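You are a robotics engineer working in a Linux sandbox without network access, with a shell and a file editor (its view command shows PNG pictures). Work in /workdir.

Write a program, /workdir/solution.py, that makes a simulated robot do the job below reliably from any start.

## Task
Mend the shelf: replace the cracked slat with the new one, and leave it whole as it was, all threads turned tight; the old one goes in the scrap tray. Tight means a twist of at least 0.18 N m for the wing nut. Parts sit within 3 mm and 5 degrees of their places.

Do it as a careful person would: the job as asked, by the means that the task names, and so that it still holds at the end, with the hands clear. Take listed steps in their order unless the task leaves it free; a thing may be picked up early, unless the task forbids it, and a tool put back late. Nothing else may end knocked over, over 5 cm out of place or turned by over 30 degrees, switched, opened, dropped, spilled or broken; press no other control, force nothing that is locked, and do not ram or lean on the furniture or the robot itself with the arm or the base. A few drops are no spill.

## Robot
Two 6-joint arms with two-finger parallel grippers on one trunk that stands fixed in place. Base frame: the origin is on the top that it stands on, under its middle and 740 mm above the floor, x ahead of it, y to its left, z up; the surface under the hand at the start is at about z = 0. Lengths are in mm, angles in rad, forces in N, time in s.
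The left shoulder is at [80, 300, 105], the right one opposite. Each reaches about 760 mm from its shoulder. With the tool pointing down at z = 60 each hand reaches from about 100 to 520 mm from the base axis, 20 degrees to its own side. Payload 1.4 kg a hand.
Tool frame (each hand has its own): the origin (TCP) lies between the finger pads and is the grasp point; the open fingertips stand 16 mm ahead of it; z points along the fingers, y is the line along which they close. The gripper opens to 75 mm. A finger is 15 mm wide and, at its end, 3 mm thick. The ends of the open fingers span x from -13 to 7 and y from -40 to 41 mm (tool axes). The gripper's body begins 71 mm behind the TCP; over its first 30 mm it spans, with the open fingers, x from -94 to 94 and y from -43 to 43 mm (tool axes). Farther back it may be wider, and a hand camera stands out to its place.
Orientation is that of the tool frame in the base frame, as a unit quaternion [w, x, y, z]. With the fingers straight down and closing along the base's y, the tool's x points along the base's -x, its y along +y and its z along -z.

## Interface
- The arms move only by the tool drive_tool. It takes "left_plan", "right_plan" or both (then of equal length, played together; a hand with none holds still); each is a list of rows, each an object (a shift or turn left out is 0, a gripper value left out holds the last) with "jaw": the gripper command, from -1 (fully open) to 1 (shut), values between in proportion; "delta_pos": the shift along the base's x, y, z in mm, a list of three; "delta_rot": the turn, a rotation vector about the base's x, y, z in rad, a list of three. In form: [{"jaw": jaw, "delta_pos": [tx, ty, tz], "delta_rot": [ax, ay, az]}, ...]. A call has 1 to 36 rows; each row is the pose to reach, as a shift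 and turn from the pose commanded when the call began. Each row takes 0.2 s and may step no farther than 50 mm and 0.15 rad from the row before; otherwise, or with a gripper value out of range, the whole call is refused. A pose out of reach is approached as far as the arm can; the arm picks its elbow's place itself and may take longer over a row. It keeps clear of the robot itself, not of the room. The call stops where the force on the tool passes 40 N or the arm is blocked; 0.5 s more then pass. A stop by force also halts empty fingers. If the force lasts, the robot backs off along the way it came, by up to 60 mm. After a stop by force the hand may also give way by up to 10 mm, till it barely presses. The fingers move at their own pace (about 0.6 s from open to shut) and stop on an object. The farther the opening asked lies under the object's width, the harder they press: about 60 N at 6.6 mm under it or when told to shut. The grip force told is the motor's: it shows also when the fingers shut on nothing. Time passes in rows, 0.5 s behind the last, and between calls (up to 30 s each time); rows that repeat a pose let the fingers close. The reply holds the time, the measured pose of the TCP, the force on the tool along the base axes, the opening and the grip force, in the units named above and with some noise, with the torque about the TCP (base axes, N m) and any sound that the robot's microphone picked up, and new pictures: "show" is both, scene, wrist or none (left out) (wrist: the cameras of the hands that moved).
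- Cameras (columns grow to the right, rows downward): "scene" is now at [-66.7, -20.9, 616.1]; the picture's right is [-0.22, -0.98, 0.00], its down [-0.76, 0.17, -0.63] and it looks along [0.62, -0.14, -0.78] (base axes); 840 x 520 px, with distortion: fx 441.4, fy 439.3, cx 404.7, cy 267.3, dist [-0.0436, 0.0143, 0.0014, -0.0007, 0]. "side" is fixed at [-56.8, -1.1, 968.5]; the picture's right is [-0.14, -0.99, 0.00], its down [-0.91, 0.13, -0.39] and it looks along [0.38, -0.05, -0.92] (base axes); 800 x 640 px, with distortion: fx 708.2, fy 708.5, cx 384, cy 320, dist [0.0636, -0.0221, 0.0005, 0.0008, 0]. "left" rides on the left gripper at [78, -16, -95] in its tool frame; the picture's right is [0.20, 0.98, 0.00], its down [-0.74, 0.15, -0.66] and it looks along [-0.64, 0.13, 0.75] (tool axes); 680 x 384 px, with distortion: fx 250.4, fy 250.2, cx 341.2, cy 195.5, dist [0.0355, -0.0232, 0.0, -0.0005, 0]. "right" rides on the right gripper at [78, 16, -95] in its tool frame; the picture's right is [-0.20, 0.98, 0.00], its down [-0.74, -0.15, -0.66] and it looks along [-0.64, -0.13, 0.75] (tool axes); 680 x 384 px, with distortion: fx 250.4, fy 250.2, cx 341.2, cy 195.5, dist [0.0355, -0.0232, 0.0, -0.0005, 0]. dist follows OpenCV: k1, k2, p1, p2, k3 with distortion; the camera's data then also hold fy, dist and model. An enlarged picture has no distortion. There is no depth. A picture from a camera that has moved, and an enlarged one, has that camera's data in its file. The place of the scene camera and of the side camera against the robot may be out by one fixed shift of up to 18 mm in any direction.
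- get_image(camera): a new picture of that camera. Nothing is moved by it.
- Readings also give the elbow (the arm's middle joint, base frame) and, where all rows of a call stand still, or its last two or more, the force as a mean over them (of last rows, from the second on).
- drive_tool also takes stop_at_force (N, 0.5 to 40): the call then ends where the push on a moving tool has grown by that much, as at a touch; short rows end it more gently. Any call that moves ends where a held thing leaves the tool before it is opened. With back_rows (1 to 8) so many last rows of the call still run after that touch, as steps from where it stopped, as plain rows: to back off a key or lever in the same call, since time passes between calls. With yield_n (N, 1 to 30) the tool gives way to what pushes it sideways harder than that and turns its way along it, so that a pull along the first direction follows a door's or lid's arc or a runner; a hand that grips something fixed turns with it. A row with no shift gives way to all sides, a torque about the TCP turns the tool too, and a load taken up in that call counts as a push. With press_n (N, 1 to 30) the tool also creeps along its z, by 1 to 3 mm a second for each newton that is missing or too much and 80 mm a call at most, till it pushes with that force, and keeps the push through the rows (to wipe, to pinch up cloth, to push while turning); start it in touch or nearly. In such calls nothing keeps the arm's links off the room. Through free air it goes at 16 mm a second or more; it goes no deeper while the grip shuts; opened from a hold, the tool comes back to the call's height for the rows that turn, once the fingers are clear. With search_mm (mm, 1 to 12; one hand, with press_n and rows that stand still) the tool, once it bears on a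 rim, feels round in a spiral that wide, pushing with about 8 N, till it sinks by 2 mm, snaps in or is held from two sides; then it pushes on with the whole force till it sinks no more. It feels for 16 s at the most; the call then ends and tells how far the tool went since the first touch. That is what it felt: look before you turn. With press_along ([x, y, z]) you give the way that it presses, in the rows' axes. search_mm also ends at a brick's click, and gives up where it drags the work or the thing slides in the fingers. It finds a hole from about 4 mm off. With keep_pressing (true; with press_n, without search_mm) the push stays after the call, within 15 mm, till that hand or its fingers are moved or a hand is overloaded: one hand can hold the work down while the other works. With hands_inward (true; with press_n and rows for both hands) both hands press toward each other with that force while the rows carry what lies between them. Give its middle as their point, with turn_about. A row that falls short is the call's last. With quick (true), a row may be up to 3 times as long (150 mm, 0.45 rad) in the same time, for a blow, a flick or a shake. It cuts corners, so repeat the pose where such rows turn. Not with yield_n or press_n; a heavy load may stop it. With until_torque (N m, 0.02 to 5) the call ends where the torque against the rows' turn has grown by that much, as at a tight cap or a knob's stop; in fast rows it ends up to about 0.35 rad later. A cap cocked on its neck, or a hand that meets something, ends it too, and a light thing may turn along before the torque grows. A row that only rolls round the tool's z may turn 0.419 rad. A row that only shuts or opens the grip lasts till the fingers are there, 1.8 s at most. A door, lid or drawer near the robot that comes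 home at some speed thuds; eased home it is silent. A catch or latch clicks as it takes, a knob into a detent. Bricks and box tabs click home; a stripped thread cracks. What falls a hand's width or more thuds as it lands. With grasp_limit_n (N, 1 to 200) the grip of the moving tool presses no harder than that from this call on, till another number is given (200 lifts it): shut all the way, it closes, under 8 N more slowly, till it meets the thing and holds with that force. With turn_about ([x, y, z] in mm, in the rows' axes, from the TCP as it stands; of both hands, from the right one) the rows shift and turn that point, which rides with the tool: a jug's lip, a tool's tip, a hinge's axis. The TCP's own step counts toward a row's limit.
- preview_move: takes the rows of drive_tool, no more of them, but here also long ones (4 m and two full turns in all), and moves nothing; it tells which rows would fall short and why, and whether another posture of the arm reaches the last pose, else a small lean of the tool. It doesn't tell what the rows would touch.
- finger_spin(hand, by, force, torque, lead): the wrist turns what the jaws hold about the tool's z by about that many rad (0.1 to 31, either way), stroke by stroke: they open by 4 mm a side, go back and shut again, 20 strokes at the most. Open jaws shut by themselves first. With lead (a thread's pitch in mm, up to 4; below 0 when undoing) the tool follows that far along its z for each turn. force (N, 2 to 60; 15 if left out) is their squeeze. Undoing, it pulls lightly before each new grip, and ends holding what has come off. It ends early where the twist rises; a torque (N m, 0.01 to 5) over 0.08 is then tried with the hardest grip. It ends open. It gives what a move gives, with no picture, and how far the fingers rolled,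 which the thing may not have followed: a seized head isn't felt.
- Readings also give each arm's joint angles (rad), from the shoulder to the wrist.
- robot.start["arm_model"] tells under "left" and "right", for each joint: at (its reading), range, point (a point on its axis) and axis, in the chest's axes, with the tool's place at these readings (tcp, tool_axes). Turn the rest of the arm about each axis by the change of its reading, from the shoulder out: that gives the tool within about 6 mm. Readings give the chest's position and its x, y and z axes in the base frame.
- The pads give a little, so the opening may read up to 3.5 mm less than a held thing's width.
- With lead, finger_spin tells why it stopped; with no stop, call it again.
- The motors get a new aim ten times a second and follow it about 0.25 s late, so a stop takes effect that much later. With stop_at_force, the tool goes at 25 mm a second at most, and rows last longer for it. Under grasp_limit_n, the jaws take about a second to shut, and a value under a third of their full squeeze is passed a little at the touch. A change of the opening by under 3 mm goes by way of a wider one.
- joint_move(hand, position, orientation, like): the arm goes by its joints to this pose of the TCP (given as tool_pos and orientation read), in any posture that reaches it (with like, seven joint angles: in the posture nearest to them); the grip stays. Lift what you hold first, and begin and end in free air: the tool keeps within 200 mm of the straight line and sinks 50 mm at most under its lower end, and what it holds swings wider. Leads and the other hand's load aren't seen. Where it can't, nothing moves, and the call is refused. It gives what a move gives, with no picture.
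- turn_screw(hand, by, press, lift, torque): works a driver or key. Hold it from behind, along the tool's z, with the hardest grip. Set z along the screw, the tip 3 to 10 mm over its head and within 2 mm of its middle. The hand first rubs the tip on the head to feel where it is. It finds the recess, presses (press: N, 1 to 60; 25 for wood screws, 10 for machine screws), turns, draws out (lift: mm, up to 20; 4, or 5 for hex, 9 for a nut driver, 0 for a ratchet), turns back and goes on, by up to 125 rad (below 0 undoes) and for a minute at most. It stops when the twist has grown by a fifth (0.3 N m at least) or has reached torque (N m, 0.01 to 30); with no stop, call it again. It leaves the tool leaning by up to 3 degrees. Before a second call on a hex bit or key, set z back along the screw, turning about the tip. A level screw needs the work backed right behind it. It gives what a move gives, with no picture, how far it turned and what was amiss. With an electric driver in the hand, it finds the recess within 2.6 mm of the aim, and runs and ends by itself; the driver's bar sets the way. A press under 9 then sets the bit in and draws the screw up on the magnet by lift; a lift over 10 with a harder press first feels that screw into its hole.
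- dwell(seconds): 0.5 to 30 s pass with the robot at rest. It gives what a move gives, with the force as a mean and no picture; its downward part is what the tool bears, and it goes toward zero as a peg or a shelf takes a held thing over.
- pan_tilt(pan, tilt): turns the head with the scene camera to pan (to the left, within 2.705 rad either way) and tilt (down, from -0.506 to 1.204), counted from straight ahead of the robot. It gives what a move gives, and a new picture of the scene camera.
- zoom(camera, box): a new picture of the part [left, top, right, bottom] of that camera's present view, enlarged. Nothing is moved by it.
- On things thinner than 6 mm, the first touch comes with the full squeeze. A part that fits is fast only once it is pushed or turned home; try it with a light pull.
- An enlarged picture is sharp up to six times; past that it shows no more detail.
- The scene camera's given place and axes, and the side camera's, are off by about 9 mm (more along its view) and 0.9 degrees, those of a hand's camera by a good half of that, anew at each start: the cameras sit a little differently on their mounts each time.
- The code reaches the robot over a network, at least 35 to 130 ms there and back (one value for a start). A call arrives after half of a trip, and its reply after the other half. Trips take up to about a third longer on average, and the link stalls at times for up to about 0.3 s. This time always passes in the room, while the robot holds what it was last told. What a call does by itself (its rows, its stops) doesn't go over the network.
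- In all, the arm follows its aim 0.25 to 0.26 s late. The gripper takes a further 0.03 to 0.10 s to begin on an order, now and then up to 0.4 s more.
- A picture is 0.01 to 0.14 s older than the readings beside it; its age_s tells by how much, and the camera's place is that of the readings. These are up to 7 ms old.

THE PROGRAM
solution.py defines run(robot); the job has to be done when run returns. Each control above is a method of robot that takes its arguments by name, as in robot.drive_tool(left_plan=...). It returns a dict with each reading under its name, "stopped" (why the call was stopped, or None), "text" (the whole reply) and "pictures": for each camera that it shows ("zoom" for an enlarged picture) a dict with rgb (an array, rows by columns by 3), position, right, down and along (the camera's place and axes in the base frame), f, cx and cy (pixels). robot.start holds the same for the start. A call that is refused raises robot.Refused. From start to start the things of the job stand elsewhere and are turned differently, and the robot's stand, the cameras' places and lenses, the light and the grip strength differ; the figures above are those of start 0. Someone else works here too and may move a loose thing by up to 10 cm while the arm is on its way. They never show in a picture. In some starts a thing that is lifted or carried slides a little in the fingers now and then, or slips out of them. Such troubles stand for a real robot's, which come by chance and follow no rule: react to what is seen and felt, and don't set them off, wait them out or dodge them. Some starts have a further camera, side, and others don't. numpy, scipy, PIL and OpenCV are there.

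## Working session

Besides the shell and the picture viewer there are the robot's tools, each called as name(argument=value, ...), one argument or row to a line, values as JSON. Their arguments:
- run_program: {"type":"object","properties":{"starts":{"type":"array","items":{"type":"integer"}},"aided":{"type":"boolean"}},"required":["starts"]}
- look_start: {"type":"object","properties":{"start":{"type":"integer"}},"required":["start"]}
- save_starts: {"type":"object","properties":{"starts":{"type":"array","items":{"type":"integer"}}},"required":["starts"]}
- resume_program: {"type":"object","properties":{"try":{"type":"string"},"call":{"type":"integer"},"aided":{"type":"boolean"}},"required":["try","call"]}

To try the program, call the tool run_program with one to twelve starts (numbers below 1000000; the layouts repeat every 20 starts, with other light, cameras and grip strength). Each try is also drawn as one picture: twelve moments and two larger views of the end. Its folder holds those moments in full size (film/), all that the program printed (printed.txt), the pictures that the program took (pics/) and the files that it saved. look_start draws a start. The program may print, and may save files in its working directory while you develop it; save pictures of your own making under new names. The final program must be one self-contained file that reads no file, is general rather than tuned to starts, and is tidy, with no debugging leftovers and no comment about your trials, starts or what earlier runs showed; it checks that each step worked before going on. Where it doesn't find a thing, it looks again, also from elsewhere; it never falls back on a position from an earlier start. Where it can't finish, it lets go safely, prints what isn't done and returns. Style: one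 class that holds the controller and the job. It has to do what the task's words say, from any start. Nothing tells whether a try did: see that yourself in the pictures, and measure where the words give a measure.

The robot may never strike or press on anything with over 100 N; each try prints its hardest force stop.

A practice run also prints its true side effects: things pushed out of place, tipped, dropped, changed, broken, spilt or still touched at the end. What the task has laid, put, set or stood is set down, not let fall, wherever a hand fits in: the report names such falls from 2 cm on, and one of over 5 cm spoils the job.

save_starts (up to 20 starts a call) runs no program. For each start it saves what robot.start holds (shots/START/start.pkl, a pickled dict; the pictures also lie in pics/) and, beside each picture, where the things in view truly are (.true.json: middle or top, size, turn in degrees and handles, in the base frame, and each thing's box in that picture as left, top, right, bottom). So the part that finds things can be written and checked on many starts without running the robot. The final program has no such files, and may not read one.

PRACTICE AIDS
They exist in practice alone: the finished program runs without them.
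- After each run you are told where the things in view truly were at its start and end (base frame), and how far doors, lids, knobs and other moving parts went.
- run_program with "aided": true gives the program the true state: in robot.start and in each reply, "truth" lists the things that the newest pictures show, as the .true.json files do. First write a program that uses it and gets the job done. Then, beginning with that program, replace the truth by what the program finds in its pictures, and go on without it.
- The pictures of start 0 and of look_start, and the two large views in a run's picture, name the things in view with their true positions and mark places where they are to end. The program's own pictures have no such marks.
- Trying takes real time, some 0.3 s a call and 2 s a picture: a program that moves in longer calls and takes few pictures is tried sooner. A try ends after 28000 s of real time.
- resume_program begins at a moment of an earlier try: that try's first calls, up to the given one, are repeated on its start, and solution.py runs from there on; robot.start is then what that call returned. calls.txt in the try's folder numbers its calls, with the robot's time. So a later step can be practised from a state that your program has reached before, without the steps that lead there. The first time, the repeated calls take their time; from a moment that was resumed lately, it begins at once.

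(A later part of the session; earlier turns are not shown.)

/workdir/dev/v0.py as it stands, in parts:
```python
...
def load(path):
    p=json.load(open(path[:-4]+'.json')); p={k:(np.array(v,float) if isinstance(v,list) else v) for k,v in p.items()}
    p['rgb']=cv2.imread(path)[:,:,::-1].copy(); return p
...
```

run_program(
  starts=[140,141,142,143,144,145,146,147,148,149,150,151],
)

```text
start 140: the program ran to its end; ended at 1886 s after 699 calls; force stops 0; side effects: none; picture: runs/019_start140/film.png
truly, at the start (base frame, mm): slat middle [328.0, 2.0, 26.0], turned -90.0 degrees; slat middle [328.0, -64.0, 26.0], turned -90.0 degrees; slat middle [286.0, -353.0, 6.0], turned 105.0 degrees; slat middle [328.0, -196.0, 26.0], turned -90.0 degrees; holding batten middle [234.0, -97.0, 39.0], turned -90.0 degrees; spacer collar middle [234.0, -97.0, 50.0], turned -90.0 degrees; holding batten middle [422.0, -97.0, 39.0], turned -90.0 degrees; spacer collar middle [422.0, -97.0, 50.0], turned -90.0 degrees; wing nut middle [234.0, -97.0, 64.0], turned -90.0 degrees; wing nut middle [422.0, -97.0, 64.0], turned -90.0 degrees; cracked slat middle [328.0, -130.0, 26.0], turned -90.0 degrees; scrap top [333.0, 283.0, 4.0], turned -90.0 degrees; scrap tray middle [333.0, 283.0, 18.0], turned -90.0 degrees; shelf frame middle [328.0, -97.0, 32.0], turned -90.0 degrees; leaflet middle [585.0, -69.0, 133.0], turned -92.0 degrees
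truly, at the end (base frame, mm): slat middle [328.0, 3.0, 26.0], turned -90.0 degrees; slat middle [327.0, -63.0, 26.0], turned -90.0 degrees; slat middle [328.0, -129.0, 26.0], turned 90.0 degrees; slat middle [327.0, -195.0, 26.0], turned -90.0 degrees; holding batten middle [234.0, -96.0, 39.0], turned -90.0 degrees; spacer collar middle [234.0, -95.0, 50.0], turned -90.0 degrees; holding batten middle [421.0, -96.0, 39.0], turned -90.0 degrees; spacer collar middle [421.0, -96.0, 50.0], turned -90.0 degrees; wing nut middle [233.0, -96.0, 64.0], turned 6.0 degrees; wing nut middle [421.0, -97.0, 64.0], turned 6.0 degrees; cracked slat middle [332.0, 285.0, 10.0], turned -90.0 degrees; scrap top [333.0, 284.0, 4.0], turned -90.0 degrees; scrap tray middle [333.0, 284.0, 18.0], turned -90.0 degrees; shelf frame middle [327.0, -96.0, 32.0], turned -90.0 degrees; leaflet middle [585.0, -69.0, 133.0], turned -92.0 degrees
The shelf is mended.

start 141: the program ran to its end; ended at 2075 s after 859 calls; force stops 0; side effects: none; picture: runs/019_start141/film.png
truly, at the start (base frame, mm): slat middle [328.0, 102.0, 26.0], turned -90.0 degrees; slat middle [328.0, 36.0, 26.0], turned -90.0 degrees; slat middle [349.0, -345.0, 6.0], turned 162.0 degrees; slat middle [328.0, -96.0, 26.0], turned -90.0 degrees; holding batten middle [234.0, 3.0, 39.0], turned -90.0 degrees; spacer collar middle [234.0, 3.0, 50.0], turned -90.0 degrees; holding batten middle [422.0, 3.0, 39.0], turned -90.0 degrees; spacer collar middle [422.0, 3.0, 50.0], turned -90.0 degrees; wing nut middle [234.0, 3.0, 64.0], turned -90.0 degrees; wing nut middle [422.0, 3.0, 64.0], turned -90.0 degrees; cracked slat middle [328.0, -30.0, 26.0], turned -90.0 degrees; scrap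 top [333.0, 383.0, 4.0], turned -90.0 degrees; scrap tray middle [333.0, 383.0, 18.0], turned -90.0 degrees; shelf frame middle [328.0, 3.0, 32.0], turned -90.0 degrees; leaflet middle [584.0, -6.0, 133.0], turned -90.0 degrees
truly, at the end (base frame, mm): slat middle [328.0, 101.0, 26.0], turned -90.0 degrees; slat middle [327.0, 35.0, 26.0], turned -90.0 degrees; slat middle [327.0, -31.0, 26.0], turned 90.0 degrees; slat middle [327.0, -97.0, 26.0], turned -90.0 degrees; holding batten middle [234.0, 2.0, 39.0], turned -90.0 degrees; spacer collar middle [233.0, 2.0, 50.0], turned -92.0 degrees; holding batten middle [421.0, 3.0, 39.0], turned -90.0 degrees; spacer collar middle [421.0, 3.0, 50.0], turned -90.0 degrees; wing nut middle [233.0, 3.0, 64.0], turned 129.0 degrees; wing nut middle [421.0, 3.0, 64.0], turned -144.0 degrees; cracked slat middle [329.0, 382.0, 10.0], turned -90.0 degrees; scrap top [333.0, 383.0, 4.0], turned -90.0 degrees; scrap tray middle [333.0, 383.0, 18.0], turned -90.0 degrees; shelf frame middle [327.0, 3.0, 32.0], turned -90.0 degrees
Looking again: the batten slipped out of the fingers.
The shelf is mended.

start 142: the program ran to its end; ended at 2012 s after 761 calls; force stops 0; side effects: none; picture: runs/019_start142/film.png
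truly, at the start (base frame, mm): slat middle [378.0, -48.0, 26.0], turned -90.0 degrees; slat middle [378.0, -114.0, 26.0], turned -90.0 degrees; slat middle [196.0, -429.0, 6.0], turned 102.0 degrees; slat middle [378.0, -246.0, 26.0], turned -90.0 degrees; holding batten middle [284.0, -147.0, 39.0], turned -90.0 degrees; spacer collar middle [284.0, -147.0, 50.0], turned -90.0 degrees; holding batten middle [472.0, -147.0, 39.0], turned -90.0 degrees; spacer collar middle [472.0, -147.0, 50.0], turned -90.0 degrees; wing nut middle [284.0, -147.0, 64.0], turned -90.0 degrees; wing nut middle [472.0, -147.0, 64.0], turned -90.0 degrees; cracked slat middle [378.0, -180.0, 26.0], turned -90.0 degrees; scrap top [383.0, 233.0, 4.0], turned -90.0 degrees; scrap tray middle [383.0, 233.0, 18.0], turned -90.0 degrees; shelf frame middle [378.0, -147.0, 32.0], turned -90.0 degrees; leaflet middle [629.0, -156.0, 133.0], turned -95.0 degrees
truly, at the end (base frame, mm): slat middle [378.0, -48.0, 26.0], turned -90.0 degrees; slat middle [378.0, -114.0, 26.0], turned -90.0 degrees; slat middle [377.0, -179.0, 26.0], turned 90.0 degrees; slat middle [377.0, -245.0, 26.0], turned -90.0 degrees; holding batten middle [284.0, -146.0, 39.0], turned -90.0 degrees; spacer collar middle [284.0, -146.0, 50.0], turned -90.0 degrees; holding batten middle [472.0, -146.0, 39.0], turned -90.0 degrees; spacer collar middle [472.0, -146.0, 50.0], turned -91.0 degrees; wing nut middle [284.0, -146.0, 64.0], turned 8.0 degrees; wing nut middle [472.0, -147.0, 64.0], turned 18.0 degrees; cracked slat middle [384.0, 238.0, 10.0], turned -90.0 degrees; scrap top [383.0, 233.0, 4.0], turned -90.0 degrees; scrap tray middle [383.0, 233.0, 18.0], turned -90.0 degrees; shelf frame middle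 [378.0, -146.0, 32.0], turned -90.0 degrees
The shelf is mended.

start 143: the program ran to its end; ended at 963 s after 374 calls; force stops 0; side effects: none; picture: runs/019_start143/film.png
truly, at the start (base frame, mm): slat middle [378.0, 52.0, 26.0], turned -90.0 degrees; slat middle [378.0, -14.0, 26.0], turned -90.0 degrees; slat middle [384.0, -401.0, 6.0], turned 37.0 degrees; slat middle [378.0, -146.0, 26.0], turned -90.0 degrees; holding batten middle [284.0, -47.0, 39.0], turned -90.0 degrees; spacer collar middle [284.0, -47.0, 50.0], turned -90.0 degrees; holding batten middle [472.0, -47.0, 39.0], turned -90.0 degrees; spacer collar middle [472.0, -47.0, 50.0], turned -90.0 degrees; wing nut middle [284.0, -47.0, 64.0], turned -90.0 degrees; wing nut middle [472.0, -47.0, 64.0], turned -90.0 degrees; cracked slat middle [378.0, -80.0, 26.0], turned -90.0 degrees; scrap top [383.0, 333.0, 4.0], turned -90.0 degrees; scrap tray middle [383.0, 333.0, 18.0], turned -90.0 degrees; shelf frame middle [378.0, -47.0, 32.0], turned -90.0 degrees; leaflet middle [624.0, -71.0, 133.0], turned -87.0 degrees
truly, at the end (base frame, mm): slat middle [379.0, 52.0, 26.0], turned -90.0 degrees; slat middle [379.0, -14.0, 26.0], turned -90.0 degrees; slat middle [384.0, -401.0, 6.0], turned 37.0 degrees; slat middle [379.0, -146.0, 26.0], turned -90.0 degrees; holding batten middle [139.0, -47.0, 7.0], turned -90.0 degrees; spacer collar middle [192.0, 152.0, 4.0], turned -90.0 degrees; holding batten middle [517.0, -49.0, 17.0], turned -88.0 degrees; spacer collar middle [319.0, 202.0, 4.0], turned -90.0 degrees; wing nut middle [266.0, -299.0, 11.0], turned -88.0 degrees; wing nut middle [241.0, -374.0, 11.0], turned -90.0 degrees; cracked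 slat middle [379.0, -80.0, 26.0], turned -90.0 degrees; scrap top [383.0, 333.0, 4.0], turned -90.0 degrees; scrap tray middle [383.0, 333.0, 18.0], turned -90.0 degrees; shelf frame middle [379.0, -48.0, 32.0], turned -90.0 degrees
Looking again: the batten slipped out of the fingers.
Stopped: the batten is out of reach.  Not done: taking off the wing nuts, collars and battens; laying the cracked slat in the scrap tray; picking up what fell into the frame; putting in the new slat; putting back the battens and collars; tightening the wing nuts; taking the hands clear.

start 144: the program ran to its end; ended at 1785 s after 679 calls; force stops 0; side effects: none; picture: runs/019_start144/film.png
truly, at the start (base frame, mm): slat middle [378.0, 252.0, 26.0], turned -90.0 degrees; slat middle [378.0, 186.0, 26.0], turned -90.0 degrees; slat middle [182.0, -104.0, 6.0], turned -126.0 degrees; slat middle [378.0, 54.0, 26.0], turned -90.0 degrees; holding batten middle [284.0, 153.0, 39.0], turned -90.0 degrees; spacer collar middle [284.0, 153.0, 50.0], turned -90.0 degrees; holding batten middle [472.0, 153.0, 39.0], turned -90.0 degrees; spacer collar middle [472.0, 153.0, 50.0], turned -90.0 degrees; wing nut middle [284.0, 153.0, 64.0], turned -90.0 degrees; wing nut middle [472.0, 153.0, 64.0], turned -90.0 degrees; cracked slat middle [378.0, 120.0, 26.0], turned -90.0 degrees; scrap top [383.0, 533.0, 4.0], turned -90.0 degrees; shelf frame middle [378.0, 153.0, 32.0], turned -90.0 degrees; leaflet middle [624.0, 176.0, 133.0], turned -84.0 degrees; scrap tray middle [383.0, 533.0, 18.0], turned -90.0 degrees
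truly, at the end (base frame, mm): slat middle [379.0, 252.0, 26.0], turned -90.0 degrees; slat middle [378.0, 186.0, 26.0], turned -90.0 degrees; slat middle [378.0, 120.0, 26.0], turned -90.0 degrees; slat middle [377.0, 54.0, 26.0], turned -90.0 degrees; holding batten middle [284.0, 153.0, 39.0], turned -90.0 degrees; spacer collar middle [285.0, 153.0, 50.0], turned -90.0 degrees; holding batten middle [472.0, 154.0, 39.0], turned -90.0 degrees; spacer collar middle [472.0, 153.0, 50.0], turned -91.0 degrees; wing nut middle [284.0, 154.0, 64.0], turned -169.0 degrees; wing nut middle [472.0, 154.0, 64.0], turned 137.0 degrees; cracked slat middle [373.0, 536.0, 10.0], turned -90.0 degrees; scrap top [383.0, 533.0, 4.0], turned -90.0 degrees; scrap tray middle [383.0, 533.0, 18.0], turned -90.0 degrees; shelf frame middle [378.0, 154.0, 32.0], turned -90.0 degrees
The shelf is mended.

start 145: the program ran to its end; ended at 1954 s after 747 calls; force stops 0; side effects: none; picture: runs/019_start145/film.png
truly, at the start (base frame, mm): slat middle [378.0, -48.0, 26.0], turned -90.0 degrees; slat middle [378.0, -114.0, 26.0], turned -90.0 degrees; slat middle [469.0, -493.0, 6.0], turned 158.0 degrees; slat middle [378.0, -246.0, 26.0], turned -90.0 degrees; holding batten middle [284.0, -147.0, 39.0], turned -90.0 degrees; spacer collar middle [284.0, -147.0, 50.0], turned -90.0 degrees; holding batten middle [472.0, -147.0, 39.0], turned -90.0 degrees; spacer collar middle [472.0, -147.0, 50.0], turned -90.0 degrees; wing nut middle [284.0, -147.0, 64.0], turned -90.0 degrees; wing nut middle [472.0, -147.0, 64.0], turned -90.0 degrees; cracked slat middle [378.0, -180.0, 26.0], turned -90.0 degrees; scrap top [383.0, 233.0, 4.0], turned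 -90.0 degrees; scrap tray middle [383.0, 233.0, 18.0], turned -90.0 degrees; shelf frame middle [378.0, -147.0, 32.0], turned -90.0 degrees; leaflet middle [628.0, -90.0, 133.0], turned -86.0 degrees
truly, at the end (base frame, mm): slat middle [377.0, -47.0, 26.0], turned -90.0 degrees; slat middle [377.0, -113.0, 26.0], turned -90.0 degrees; slat middle [377.0, -180.0, 26.0], turned 90.0 degrees; slat middle [377.0, -245.0, 26.0], turned -90.0 degrees; holding batten middle [284.0, -147.0, 39.0], turned -90.0 degrees; spacer collar middle [284.0, -146.0, 50.0], turned -90.0 degrees; holding batten middle [471.0, -146.0, 39.0], turned -90.0 degrees; spacer collar middle [471.0, -145.0, 50.0], turned -91.0 degrees; wing nut middle [283.0, -146.0, 64.0], turned -133.0 degrees; wing nut middle [471.0, -146.0, 64.0], turned -63.0 degrees; cracked slat middle [386.0, 235.0, 10.0], turned -90.0 degrees; scrap top [383.0, 233.0, 4.0], turned -90.0 degrees; scrap tray middle [383.0, 233.0, 18.0], turned -90.0 degrees; shelf frame middle [377.0, -146.0, 32.0], turned -90.0 degrees
The shelf is mended.

start 146: the program ran to its end; ended at 2235 s after 856 calls; force stops 0; side effects: none; picture: runs/019_start146/film.png
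truly, at the start (base frame, mm): slat middle [278.0, 52.0, 26.0], turned -90.0 degrees; slat middle [278.0, -14.0, 26.0], turned -90.0 degrees; slat middle [251.0, -335.0, 6.0], turned -54.0 degrees; slat middle [278.0, -146.0, 26.0], turned -90.0 degrees; holding batten middle [184.0, -47.0, 39.0], turned -90.0 degrees; spacer collar middle [184.0, -47.0, 50.0], turned -90.0 degrees; holding batten middle [372.0, -47.0, 39.0], turned -90.0 degrees; spacer collar middle [372.0, -47.0, 50.0], turned -90.0 degrees; wing nut middle [184.0, -47.0, 64.0], turned -90.0 degrees; wing nut middle [372.0, -47.0, 64.0], turned -90.0 degrees; cracked slat middle [278.0, -80.0, 26.0], turned -90.0 degrees; scrap top [283.0, 333.0, 4.0], turned -90.0 degrees; scrap tray middle [283.0, 333.0, 18.0], turned -90.0 degrees; leaflet middle [520.0, -128.0, 133.0], turned -95.0 degrees; shelf frame middle [278.0, -47.0, 32.0], turned -90.0 degrees
truly, at the end (base frame, mm): slat middle [277.0, 52.0, 26.0], turned -90.0 degrees; slat middle [277.0, -14.0, 26.0], turned -90.0 degrees; slat middle [277.0, -80.0, 26.0], turned -90.0 degrees; slat middle [277.0, -146.0, 26.0], turned -90.0 degrees; holding batten middle [183.0, -48.0, 39.0], turned -90.0 degrees; spacer collar middle [183.0, -48.0, 50.0], turned -91.0 degrees; holding batten middle [371.0, -47.0, 39.0], turned -90.0 degrees; spacer collar middle [371.0, -47.0, 50.0], turned -91.0 degrees; wing nut middle [183.0, -47.0, 64.0], turned 7.0 degrees; wing nut middle [371.0, -47.0, 64.0], turned -174.0 degrees; cracked slat middle [286.0, 332.0, 10.0], turned -90.0 degrees; scrap top [283.0, 333.0, 4.0], turned -90.0 degrees; scrap tray middle [283.0, 333.0, 18.0], turned -90.0 degrees; leaflet middle [520.0, -128.0, 133.0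], turned -95.0 degrees; shelf frame middle [277.0, -47.0, 32.0], turned -90.0 degrees
Looking again: the slat does not go in.
The shelf is mended.

start 147: the program ran to its end; ended at 2355 s after 961 calls; force stops 0; side effects: none; picture: runs/019_start147/film.png
truly, at the start (base frame, mm): slat middle [378.0, 52.0, 26.0], turned -90.0 degrees; slat middle [378.0, -14.0, 26.0], turned -90.0 degrees; slat middle [430.0, -363.0, 6.0], turned 1.0 degrees; slat middle [378.0, -146.0, 26.0], turned -90.0 degrees; holding batten middle [284.0, -47.0, 39.0], turned -90.0 degrees; spacer collar middle [284.0, -47.0, 50.0], turned -90.0 degrees; holding batten middle [472.0, -47.0, 39.0], turned -90.0 degrees; spacer collar middle [472.0, -47.0, 50.0], turned -90.0 degrees; wing nut middle [284.0, -47.0, 64.0], turned -90.0 degrees; wing nut middle [472.0, -47.0, 64.0], turned -90.0 degrees; cracked slat middle [378.0, -80.0, 26.0], turned -90.0 degrees; scrap top [383.0, 333.0, 4.0], turned -90.0 degrees; scrap tray middle [383.0, 333.0, 18.0], turned -90.0 degrees; shelf frame middle [378.0, -47.0, 32.0], turned -90.0 degrees; leaflet middle [631.0, -44.0, 133.0], turned -88.0 degrees
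truly, at the end (base frame, mm): slat middle [377.0, 52.0, 26.0], turned -90.0 degrees; slat middle [377.0, -13.0, 26.0], turned -90.0 degrees; slat middle [377.0, -80.0, 26.0], turned 90.0 degrees; slat middle [377.0, -146.0, 26.0], turned -90.0 degrees; holding batten middle [283.0, -47.0, 39.0], turned -90.0 degrees; spacer collar middle [283.0, -47.0, 50.0], turned -91.0 degrees; holding batten middle [471.0, -46.0, 39.0], turned -90.0 degrees; spacer collar middle [471.0, -46.0, 50.0], turned -84.0 degrees; wing nut middle [283.0, -46.0, 64.0], turned -128.0 degrees; wing nut middle [471.0, -46.0, 64.0], turned -151.0 degrees; cracked slat middle [381.0, 333.0, 10.0], turned -90.0 degrees; scrap top [383.0, 333.0, 4.0], turned -90.0 degrees; scrap tray middle [383.0, 333.0, 18.0], turned -90.0 degrees; shelf frame middle [377.0, -46.0, 32.0], turned -90.0 degrees
Looking again: the wing nut slipped out of the fingers.
Looking again: the cracked slat slipped out of the fingers.
The shelf is mended.

start 148: the program ran to its end; ended at 2102 s after 840 calls; force stops 0; side effects: none; picture: runs/019_start148/film.png
truly, at the start (base frame, mm): slat middle [378.0, 152.0, 26.0], turned -90.0 degrees; slat middle [378.0, 86.0, 26.0], turned -90.0 degrees; slat middle [183.0, -189.0, 6.0], turned -82.0 degrees; slat middle [378.0, -46.0, 26.0], turned -90.0 degrees; holding batten middle [284.0, 53.0, 39.0], turned -90.0 degrees; spacer collar middle [284.0, 53.0, 50.0], turned -90.0 degrees; holding batten middle [472.0, 53.0, 39.0], turned -90.0 degrees; spacer collar middle [472.0, 53.0, 50.0], turned -90.0 degrees; wing nut middle [284.0, 53.0, 64.0], turned -90.0 degrees; wing nut middle [472.0, 53.0, 64.0], turned -90.0 degrees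; cracked slat middle [378.0, 20.0, 26.0], turned -90.0 degrees; scrap top [383.0, 433.0, 4.0], turned -90.0 degrees; scrap tray middle [383.0, 433.0, 18.0], turned -90.0 degrees; shelf frame middle [378.0, 53.0, 32.0], turned -90.0 degrees; leaflet middle [635.0, -50.0, 133.0], turned -88.0 degrees
truly, at the end (base frame, mm): slat middle [379.0, 152.0, 26.0], turned -90.0 degrees; slat middle [379.0, 86.0, 26.0], turned -90.0 degrees; slat middle [377.0, 20.0, 26.0], turned -91.0 degrees; slat middle [377.0, -46.0, 26.0], turned -90.0 degrees; holding batten middle [284.0, 54.0, 39.0], turned -91.0 degrees; spacer collar middle [285.0, 53.0, 50.0], turned -91.0 degrees; holding batten middle [472.0, 52.0, 39.0], turned -91.0 degrees; spacer collar middle [471.0, 52.0, 50.0], turned -91.0 degrees; wing nut middle [284.0, 54.0, 64.0], turned -45.0 degrees; wing nut middle [472.0, 52.0, 64.0], turned -70.0 degrees; cracked slat middle [387.0, 437.0, 10.0], turned -90.0 degrees; scrap top [383.0, 433.0, 4.0], turned -90.0 degrees; scrap tray middle [383.0, 433.0, 18.0], turned -90.0 degrees; shelf frame middle [378.0, 53.0, 32.0], turned -91.0 degrees; leaflet middle [635.0, -50.0, 133.0], turned -88.0 degrees
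Looking again: the batten slipped out of the fingers.
Looking again: the slat has turned in the fingers.
The shelf is mended.

start 149: the program ran to its end; ended at 2118 s after 867 calls; force stops 0; side effects: none; picture: runs/019_start149/film.png
truly, at the start (base frame, mm): slat middle [378.0, 52.0, 26.0], turned -90.0 degrees; slat middle [378.0, -14.0, 26.0], turned -90.0 degrees; slat middle [302.0, -313.0, 6.0], turned 45.0 degrees; slat middle [378.0, -146.0, 26.0], turned -90.0 degrees; holding batten middle [284.0, -47.0, 39.0], turned -90.0 degrees; spacer collar middle [284.0, -47.0, 50.0], turned -90.0 degrees; holding batten middle [472.0, -47.0, 39.0], turned -90.0 degrees; spacer collar middle [472.0, -47.0, 50.0], turned -90.0 degrees; wing nut middle [284.0, -47.0, 64.0], turned -90.0 degrees; wing nut middle [472.0, -47.0, 64.0], turned -90.0 degrees; cracked slat middle [378.0, -80.0, 26.0], turned -90.0 degrees; scrap top [383.0, 333.0, 4.0], turned -90.0 degrees; scrap tray middle [383.0, 333.0, 18.0], turned -90.0 degrees; shelf frame middle [378.0, -47.0, 32.0], turned -90.0 degrees; leaflet middle [633.0, -14.0, 133.0], turned -89.0 degrees
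truly, at the end (base frame, mm): slat middle [377.0, 53.0, 26.0], turned -90.0 degrees; slat middle [377.0, -13.0, 26.0], turned -90.0 degrees; slat middle [378.0, -79.0, 26.0], turned 90.0 degrees; slat middle [377.0, -145.0, 26.0], turned -90.0 degrees; holding batten middle [284.0, -46.0, 39.0], turned -90.0 degrees; spacer collar middle [284.0, -47.0, 50.0], turned -91.0 degrees; holding batten middle [471.0, -46.0, 39.0], turned -90.0 degrees; spacer collar middle [472.0, -46.0, 50.0], turned -90.0 degrees; wing nut middle [283.0, -46.0, 64.0], turned -132.0 degrees; wing nut middle [471.0, -46.0, 64.0], turned 164.0 degrees; cracked slat middle [379.0, 336.0, 10.0], turned -89.0 degrees; scrap top [383.0, 333.0, 4.0], turned -90.0 degrees; scrap tray middle [383.0, 333.0, 18.0], turned -90.0 degrees; shelf frame middle [377.0, -46.0, 32.0], turned -90.0 degrees
The shelf is mended.

start 150: the program ran to its end; ended at 2028 s after 779 calls; force stops 0; side effects: none; picture: runs/019_start150/film.png
truly, at the start (base frame, mm): slat middle [278.0, 52.0, 26.0], turned -90.0 degrees; slat middle [278.0, -14.0, 26.0], turned -90.0 degrees; slat middle [411.0, -307.0, 6.0], turned 93.0 degrees; slat middle [278.0, -146.0, 26.0], turned -90.0 degrees; holding batten middle [184.0, -47.0, 39.0], turned -90.0 degrees; spacer collar middle [184.0, -47.0, 50.0], turned -90.0 degrees; holding batten middle [372.0, -47.0, 39.0], turned -90.0 degrees; spacer collar middle [372.0, -47.0, 50.0], turned -90.0 degrees; wing nut middle [184.0, -47.0, 64.0], turned -90.0 degrees; wing nut middle [372.0, -47.0, 64.0], turned -90.0 degrees; cracked slat middle [278.0, -80.0, 26.0], turned -90.0 degrees; scrap top [283.0, 333.0, 4.0], turned -90.0 degrees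; scrap tray middle [283.0, 333.0, 18.0], turned -90.0 degrees; shelf frame middle [278.0, -47.0, 32.0], turned -90.0 degrees; leaflet middle [534.0, -16.0, 133.0], turned -87.0 degrees
truly, at the end (base frame, mm): slat middle [277.0, 51.0, 26.0], turned -90.0 degrees; slat middle [277.0, -15.0, 26.0], turned -90.0 degrees; slat middle [277.0, -81.0, 26.0], turned 90.0 degrees; slat middle [277.0, -147.0, 26.0], turned -90.0 degrees; holding batten middle [183.0, -48.0, 39.0], turned -90.0 degrees; spacer collar middle [183.0, -47.0, 50.0], turned -90.0 degrees; holding batten middle [372.0, -47.0, 39.0], turned -90.0 degrees; spacer collar middle [372.0, -47.0, 50.0], turned -92.0 degrees; wing nut middle [183.0, -48.0, 64.0], turned 6.0 degrees; wing nut middle [371.0, -48.0, 64.0], turned 6.0 degrees; cracked slat middle [286.0, 330.0, 10.0], turned -90.0 degrees; scrap top [283.0, 333.0, 4.0], turned -90.0 degrees; scrap tray middle [283.0, 333.0, 18.0], turned -90.0 degrees; leaflet middle [534.0, -16.0, 133.0], turned -87.0 degrees; shelf frame middle [277.0, -48.0, 32.0], turned -90.0 degrees
Looking again: the collar is not where it was.
The shelf is mended.

start 151: the program ran to its end; ended at 2242 s after 936 calls; force stops 0; side effects: none; picture: runs/019_start151/film.png
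truly, at the start (base frame, mm): slat middle [378.0, 102.0, 26.0], turned -90.0 degrees; slat middle [378.0, 36.0, 26.0], turned -90.0 degrees; slat middle [389.0, -287.0, 6.0], turned -111.0 degrees; slat middle [378.0, -96.0, 26.0], turned -90.0 degrees; holding batten middle [284.0, 3.0, 39.0], turned -90.0 degrees; spacer collar middle [284.0, 3.0, 50.0], turned -90.0 degrees; holding batten middle [472.0, 3.0, 39.0], turned -90.0 degrees; spacer collar middle [472.0, 3.0, 50.0], turned -90.0 degrees; wing nut middle [284.0, 3.0, 64.0], turned -90.0 degrees; wing nut middle [472.0, 3.0, 64.0], turned -90.0 degrees; cracked slat middle [378.0, -30.0, 26.0], turned -90.0 degrees; scrap top [383.0, 383.0, 4.0], turned -90.0 degrees; scrap tray middle [383.0, 383.0, 18.0], turned -90.0 degrees; shelf frame middle [378.0, 3.0, 32.0], turned -90.0 degrees; leaflet middle [628.0, -30.0, 133.0], turned -85.0 degrees
truly, at the end (base frame, mm): slat middle [377.0, 103.0, 26.0], turned -90.0 degrees; slat middle [377.0, 37.0, 26.0], turned -90.0 degrees; slat middle [377.0, -29.0, 26.0], turned -90.0 degrees; slat middle [377.0, -95.0, 26.0], turned -90.0 degrees; holding batten middle [284.0, 3.0, 39.0], turned -90.0 degrees; spacer collar middle [283.0, 3.0, 50.0], turned -91.0 degrees; holding batten middle [471.0, 5.0, 39.0], turned -90.0 degrees; spacer collar middle [470.0, 4.0, 50.0], turned -94.0 degrees; wing nut middle [283.0, 4.0, 64.0], turned -129.0 degrees; wing nut middle [471.0, 4.0, 64.0], turned -86.0 degrees; cracked slat middle [381.0, 387.0, 10.0], turned -90.0 degrees; scrap top [383.0, 383.0, 4.0], turned -90.0 degrees; scrap tray middle [383.0, 383.0, 18.0], turned -90.0 degrees; shelf frame middle [377.0, 4.0, 32.0], turned -90.0 degrees
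Looking again: the fingers missed the wing nut.
The shelf is mended.
```

View /workdir/runs/019_start143/film.png

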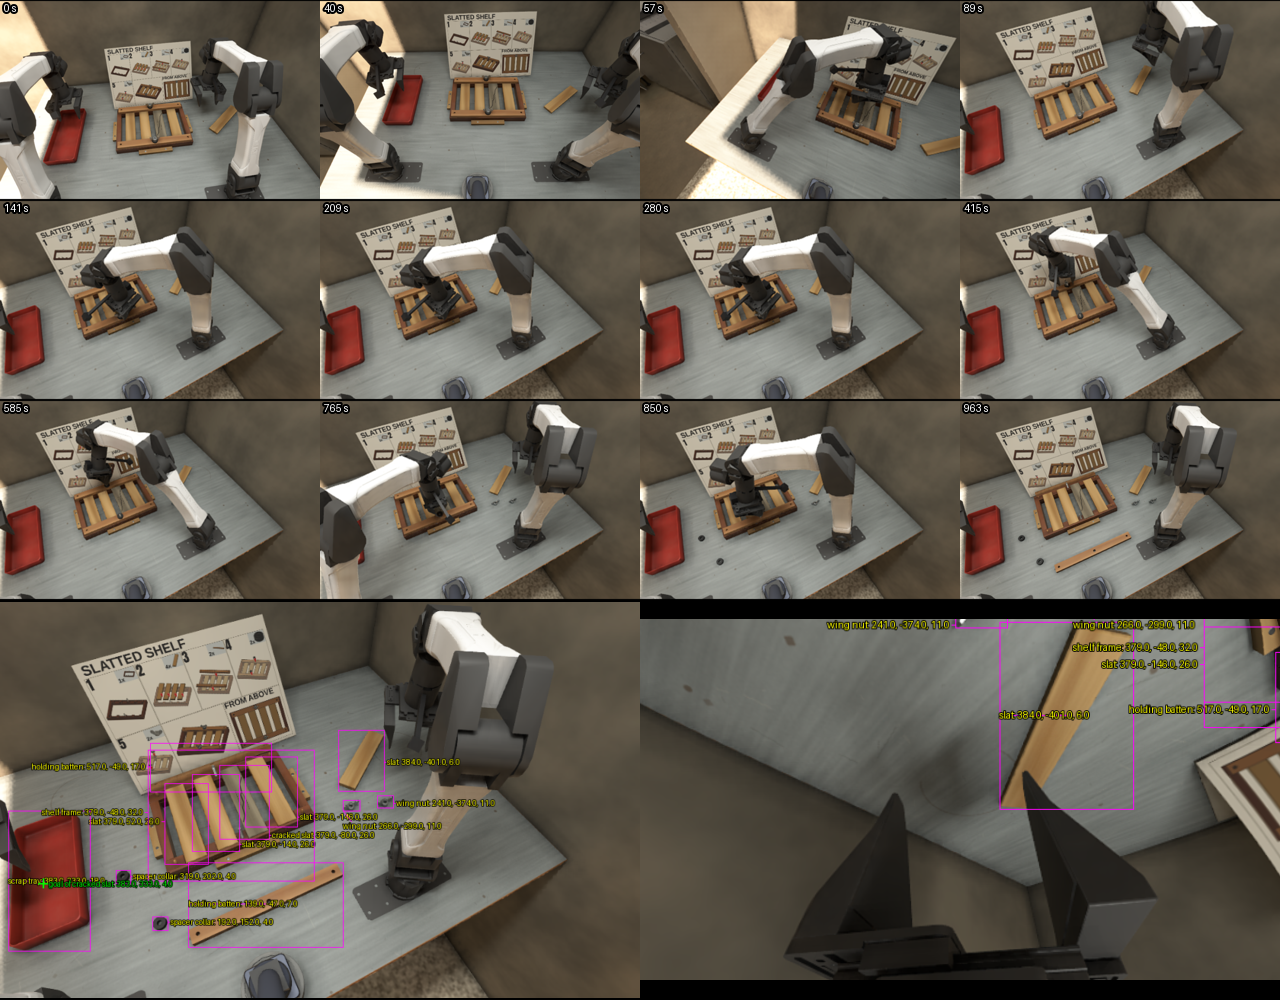

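```bash
cd /workdir; ls runs/019_start143 runs/019_start143/film; ls runs/019_start143/pics | tail -24; tail -32 runs/019_start143/calls.txt | cut -c1-260
```

```text
runs/019_start143:
calls.txt
film
film.png
pics
printed.txt
solution.py

runs/019_start143/film:
00_0s.png
01_40s.png
02_57s.png
03_89s.png
04_141s.png
05_209s.png
06_280s.png
07_415s.png
08_585s.png
09_765s.png
10_850s.png
11_963s.png
381_right.json
381_right.png
384_right.json
384_right.png
386_right.json
386_right.png
388_right.json
388_right.png
395_right.json
395_right.png
397_right.json
397_right.png
402_right.json
402_right.png
406_right.json
406_right.png
408_right.json
408_right.png
413_right.json
413_right.png
415_right.json
415_right.png
419_right.json
419_right.png
343 874.2 s drive_tool
344 876.8 s drive_tool
345 879.2 s drive_tool
346 880.0 s drive_tool
347 881.4 s drive_tool
348 884.8 s drive_tool
349 884.8 s get_image
350 893.1 s drive_tool
351 893.2 s get_image
352 896.5 s drive_tool
353 899.3 s drive_tool
354 902.9 s drive_tool
355 903.0 s get_image
356 906.4 s drive_tool
357 908.0 s drive_tool
358 911.0 s drive_tool
359 911.0 s get_image
360 913.0 s drive_tool
361 913.0 s get_image
362 914.8 s drive_tool
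363 917.0 s drive_tool
364 920.4 s drive_tool
365 928.3 s drive_tool
366 928.4 s get_image
367 936.3 s drive_tool
368 936.4 s get_image
369 947.0 s drive_tool
370 947.9 s drive_tool
371 948.0 s get_image
372 953.6 s drive_tool
373 957.0 s drive_tool
374 963.2 s drive_tool
```

```bash
cd /workdir; python3 - <<'E'
from PIL import Image
ns=[402,406,408,413,415,419]
ims=[Image.open(f'runs/019_start143/pics/{n}_right.png').convert('RGB') for n in ns]
w,h=ims[0].size
o=Image.new('RGB',(2*w,3*h))
for i,m in enumerate(ims): o.paste(m,((i%2)*w,(i//2)*h))
o.save('dev/t.png')
E
```

```text
(no output)
```

View /workdir/dev/t.png

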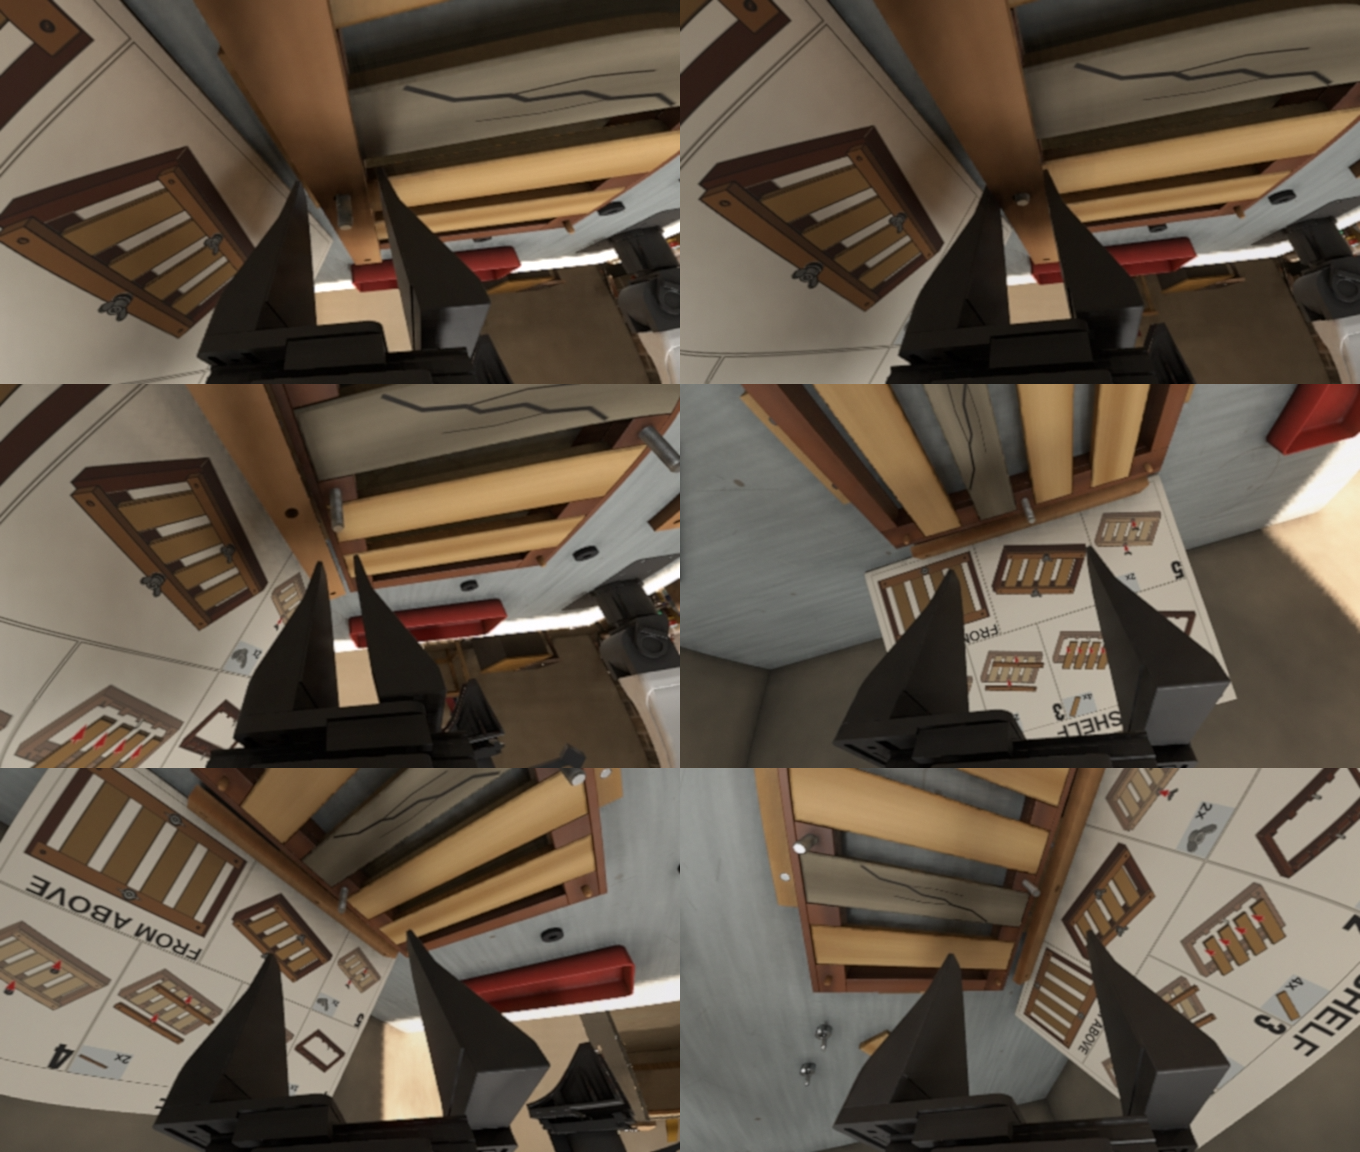

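```bash
cd /workdir; cat dev/dbg.py | head -150; ls runs/017_start103/cp* | head -30; python3 - <<'E'
import json,glob
f=sorted(glob.glob('shots/3/pics/*scene*.true.json'))
print(f)
d=json.load(open(f[0]))
for t in (d if isinstance(d,list) else d.get('things',d)):
    if 'leaf' in str(t): print(t)
E
```

```text
import pickle, time
np.set_printoptions(suppress=True, precision=1, linewidth=200)
DEG = np.array([1, 1, 1, 57.3, 57.3, 57.3])
SHAPES = ('FRAME', 'SLAT', 'OLD_SLAT', 'BATTEN', 'COLLAR', 'NUT', 'TRAY', 'TABLE')
FITS = []
_best_fit = best_fit


def best_fit(*a):
    FITS.append(_best_fit(*a))
    return FITS[-1]


def fits():
    s = ' '.join('%.2f/%d' % (f.share, f.count) for f in (FITS if len(FITS) < 4 else sorted(FITS, key=lambda f: -f.share)[:3]))
    FITS.clear()
    return s


def show(T):
    return '[%.1f %.1f %.1f y%.1f t%.1f]' % (*T[:3, 3], np.degrees(yaw_of(T)), np.degrees(tilt_of(T)))


class Tap:
    def __init__(self, robot, outer):
        self.__dict__.update(r=robot, o=outer, calls=0, start=robot.start, Refused=robot.Refused)

    def __getattr__(self, k):
        def f(**kw):
            self.calls += 1
            r = getattr(self.r, k)(**kw)
            if 'truth' in r: self.o.readings['truth'] = r['truth']
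            if r.get('pictures'): self.o.raw = list(r['pictures'].values())[0]
            odd = [l for l in r['text'].split('\n') if 'sound' in l or 'heard' in l or 'short' in l or (k == 'drive_tool' and not l.startswith(('time', 'left_', 'right_', 'chest', 'head', 'left joints', 'right joints', 'stopped', 'truth', 'stops so far')))]
            if r.get('stopped') or odd: self.o.say('!!', k, r.get('stopped'), odd)
            return r
        return f


def traced(name, after=None, top=False):
    def f(self, *a, **k):
        if top and self.depth == 0:
            self.op += 1
            if self.op < self.skip: return
            self.checkpoint(self.op)
        self.depth += 1
        if after is None: self.say('>', name, *[x.name for x in a if hasattr(x, 'name')])
        try:
            r = getattr(ShelfMender, name)(self, *a, **k)
            if after: self.say('<', name, getattr(r, 'name', r), after(self, *a, **k))
        except Setback as e:
            if not hasattr(e, 'told'): self.say('!! SETBACK in', name, e, '(gap %.1f)' % self.opening(self.working)); e.told = 1
            raise
        finally:
            self.depth -= 1
        return r
    return f


def heldinfo(s, arm, *a, **k):
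    return '%s gap %.1f F %s Tz %.2f' % (s.about(arm.held) if arm.held else '', s.opening(arm), np.array(s.readings[arm.name + '_ft_force']), s.torque(arm))


class Debug(ShelfMender):
    n = depth = op = skip = 0
    save = True

    def __init__(self, robot):
        super().__init__(Tap(robot, self))
        f = [t for t in robot.start.get('truth', []) if t['name'] == 'shelf frame']
        self.F0 = np.array(f[0]['centre']) * (1, 1, 0) if f else np.zeros(3)

    def say(self, *a):
        with open('log.txt', 'a') as f: print('%d %ds' % (self.robot.calls, self.readings['time']) + ' ' * self.depth, *a, file=f)

    def truth(self, name, near):
        T = self.readings.get('truth') or []
        c = [(np.r_[(np.array(t['centre']) - self.F0)[:2], t['foot_top_z'][0]], t['yaw'] + 90, t['tilt']) for t in T if name in t['name'] and 'centre' in t and 'tilt' in t]
        return '%s y%d t%d' % min(c, key=lambda a: norm(a[0] - near)) if c else ''

    def about(self, part):
        return show(part.pose) + ' true ' + self.truth(part.name, part.pose[:3, 3])

    def hand_picture(self, *a):
        v = super().hand_picture(*a)
        self.n += 1
        v.n = self.n
        self.view = v
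        return v

    def dump(self, v, tag):
        if not self.save: return
        ps = self.parts + ([tag] if hasattr(tag, 'name') and all(tag is not p for p in self.parts) else [])
        if hasattr(tag, 'name'): tag = [p is tag for p in ps].index(True)
        parts = [([k for k in SHAPES if globals()[k] is p.shape][0], p.pose, p.seated) for p in ps]
        d = dict(v.__dict__, rgb=cv2.imencode('.png', self.raw['rgb'])[1], parts=parts, hands=[(self.tool(a), self.opening(a)) for a in self.arms], truth=self.readings.get('truth'), F0=self.F0,
                 readings=[self.reading(a) for a in self.arms], tag=tag, base=self.base, hand=None)
        pickle.dump(d, open(f'v{v.n:03d}.pkl', 'wb'))

    def look(self, arm, point=None, enlarged=1.0):
        before = self.tool(arm); fits()
        v = super().look(arm, point, enlarged)
        self.say(f'  look v{v.n} {arm.name[0]} x{enlarged} {v.placed}', fits(), step_between(before, self.tool(arm)) * DEG)
        self.dump(v, 'look')
        return v

    def locate(self, arm, part, *a, **k):
        r = super().locate(arm, part, *a, **k)
        self.say(f'  fit v{self.n} {part.name} {r}', fits(), self.about(part))
        self.dump(self.view, part)
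        return r

    def choose_pose(self, v, part, guesses, prior):
        r = super().choose_pose(v, part, guesses, prior)
        self.say(f'  choose v{v.n} {part.name} {r}', fits(), 'guess', show(guesses[0]), self.about(part))
        self.dump(v, part)
        return r

    def on_table(self, *a):
        r = super().on_table(*a)
        self.say('  on_table %.2f' % r[0], show(r[1]))
        return r

    def see_nut(self, arm, nut):
        r = super().see_nut(arm, nut)
        self.say(f'  nut v{self.n} {r}', fits(), self.about(nut))
        self.dump(self.view, nut)
        return r

    def calibrate_camera(self, arm):
        fits()
        r = super().calibrate_camera(arm)
        self.say(f'  cal v{self.n} {r}', fits(), arm.mount[:3, 3])
        self.view.pose = self.tool(arm) @ arm.mount
        self.dump(self.view, 'cal')
        return r

    reach = traced('reach', lambda s, arm, t, *a, **k: step_between(t, s.tool(arm)) * DEG)
    ease = traced('ease', lambda s, arm, t: str(step_between(t[-1], s.tool(arm)) * DEG) + heldinfo(s, arm))
    twist = traced('twist', lambda s, arm, angle, **k: '%d ' % np.degrees(angle) + heldinfo(s, arm))
    for _n in ('grasp', 'jiggle', 'hoist', 'lifts', 'draw_tight', 'carry'):
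        locals()[_n] = traced(_n, heldinfo)
    for _n in ('pick', 'place', 'prepare', 'start_nut', 'tighten', 'search', 'empty_hand', 'plan_righting', 'fish_out'):
        locals()[_n] = traced(_n)
    for _n in ('survey', 'unscrew', 'set_aside', 'scrap_old_slat', 'seat', 'fasten'):
        locals()[_n] = traced(_n, top=True)

    def checkpoint(self, k):
runs/017_start103/cp01_call0.pkl
runs/017_start103/cp02_call27.pkl
runs/017_start103/cp03_call107.pkl
runs/017_start103/cp04_call122.pkl
runs/017_start103/cp05_call243.pkl
runs/017_start103/cp06_call258.pkl
runs/017_start103/cp07_call283.pkl
runs/017_start103/cp08_call309.pkl
runs/017_start103/cp09_call330.pkl
runs/017_start103/cp10_call352.pkl
runs/017_start103/cp11_call386.pkl
runs/017_start103/cp12_call386.pkl
runs/017_start103/cp13_call408.pkl
runs/017_start103/cp14_call408.pkl
runs/017_start103/cp15_call408.pkl
runs/017_start103/cp16_call434.pkl
runs/017_start103/cp17_call457.pkl
runs/017_start103/cp18_call487.pkl
runs/017_start103/cp19_call517.pkl
runs/017_start103/cp20_call668.pkl
['shots/3/pics/000_scene.true.json']
{'name': 'leaflet', 'centre': [624.0, -71.0, 133.0], 'size': [420.0, 193.0, 265.0], 'yaw': -87.0, 'tilt': 0, 'foot_top_z': [0.0, 265.0], 'box': [248, -7, 507, 147]}
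```

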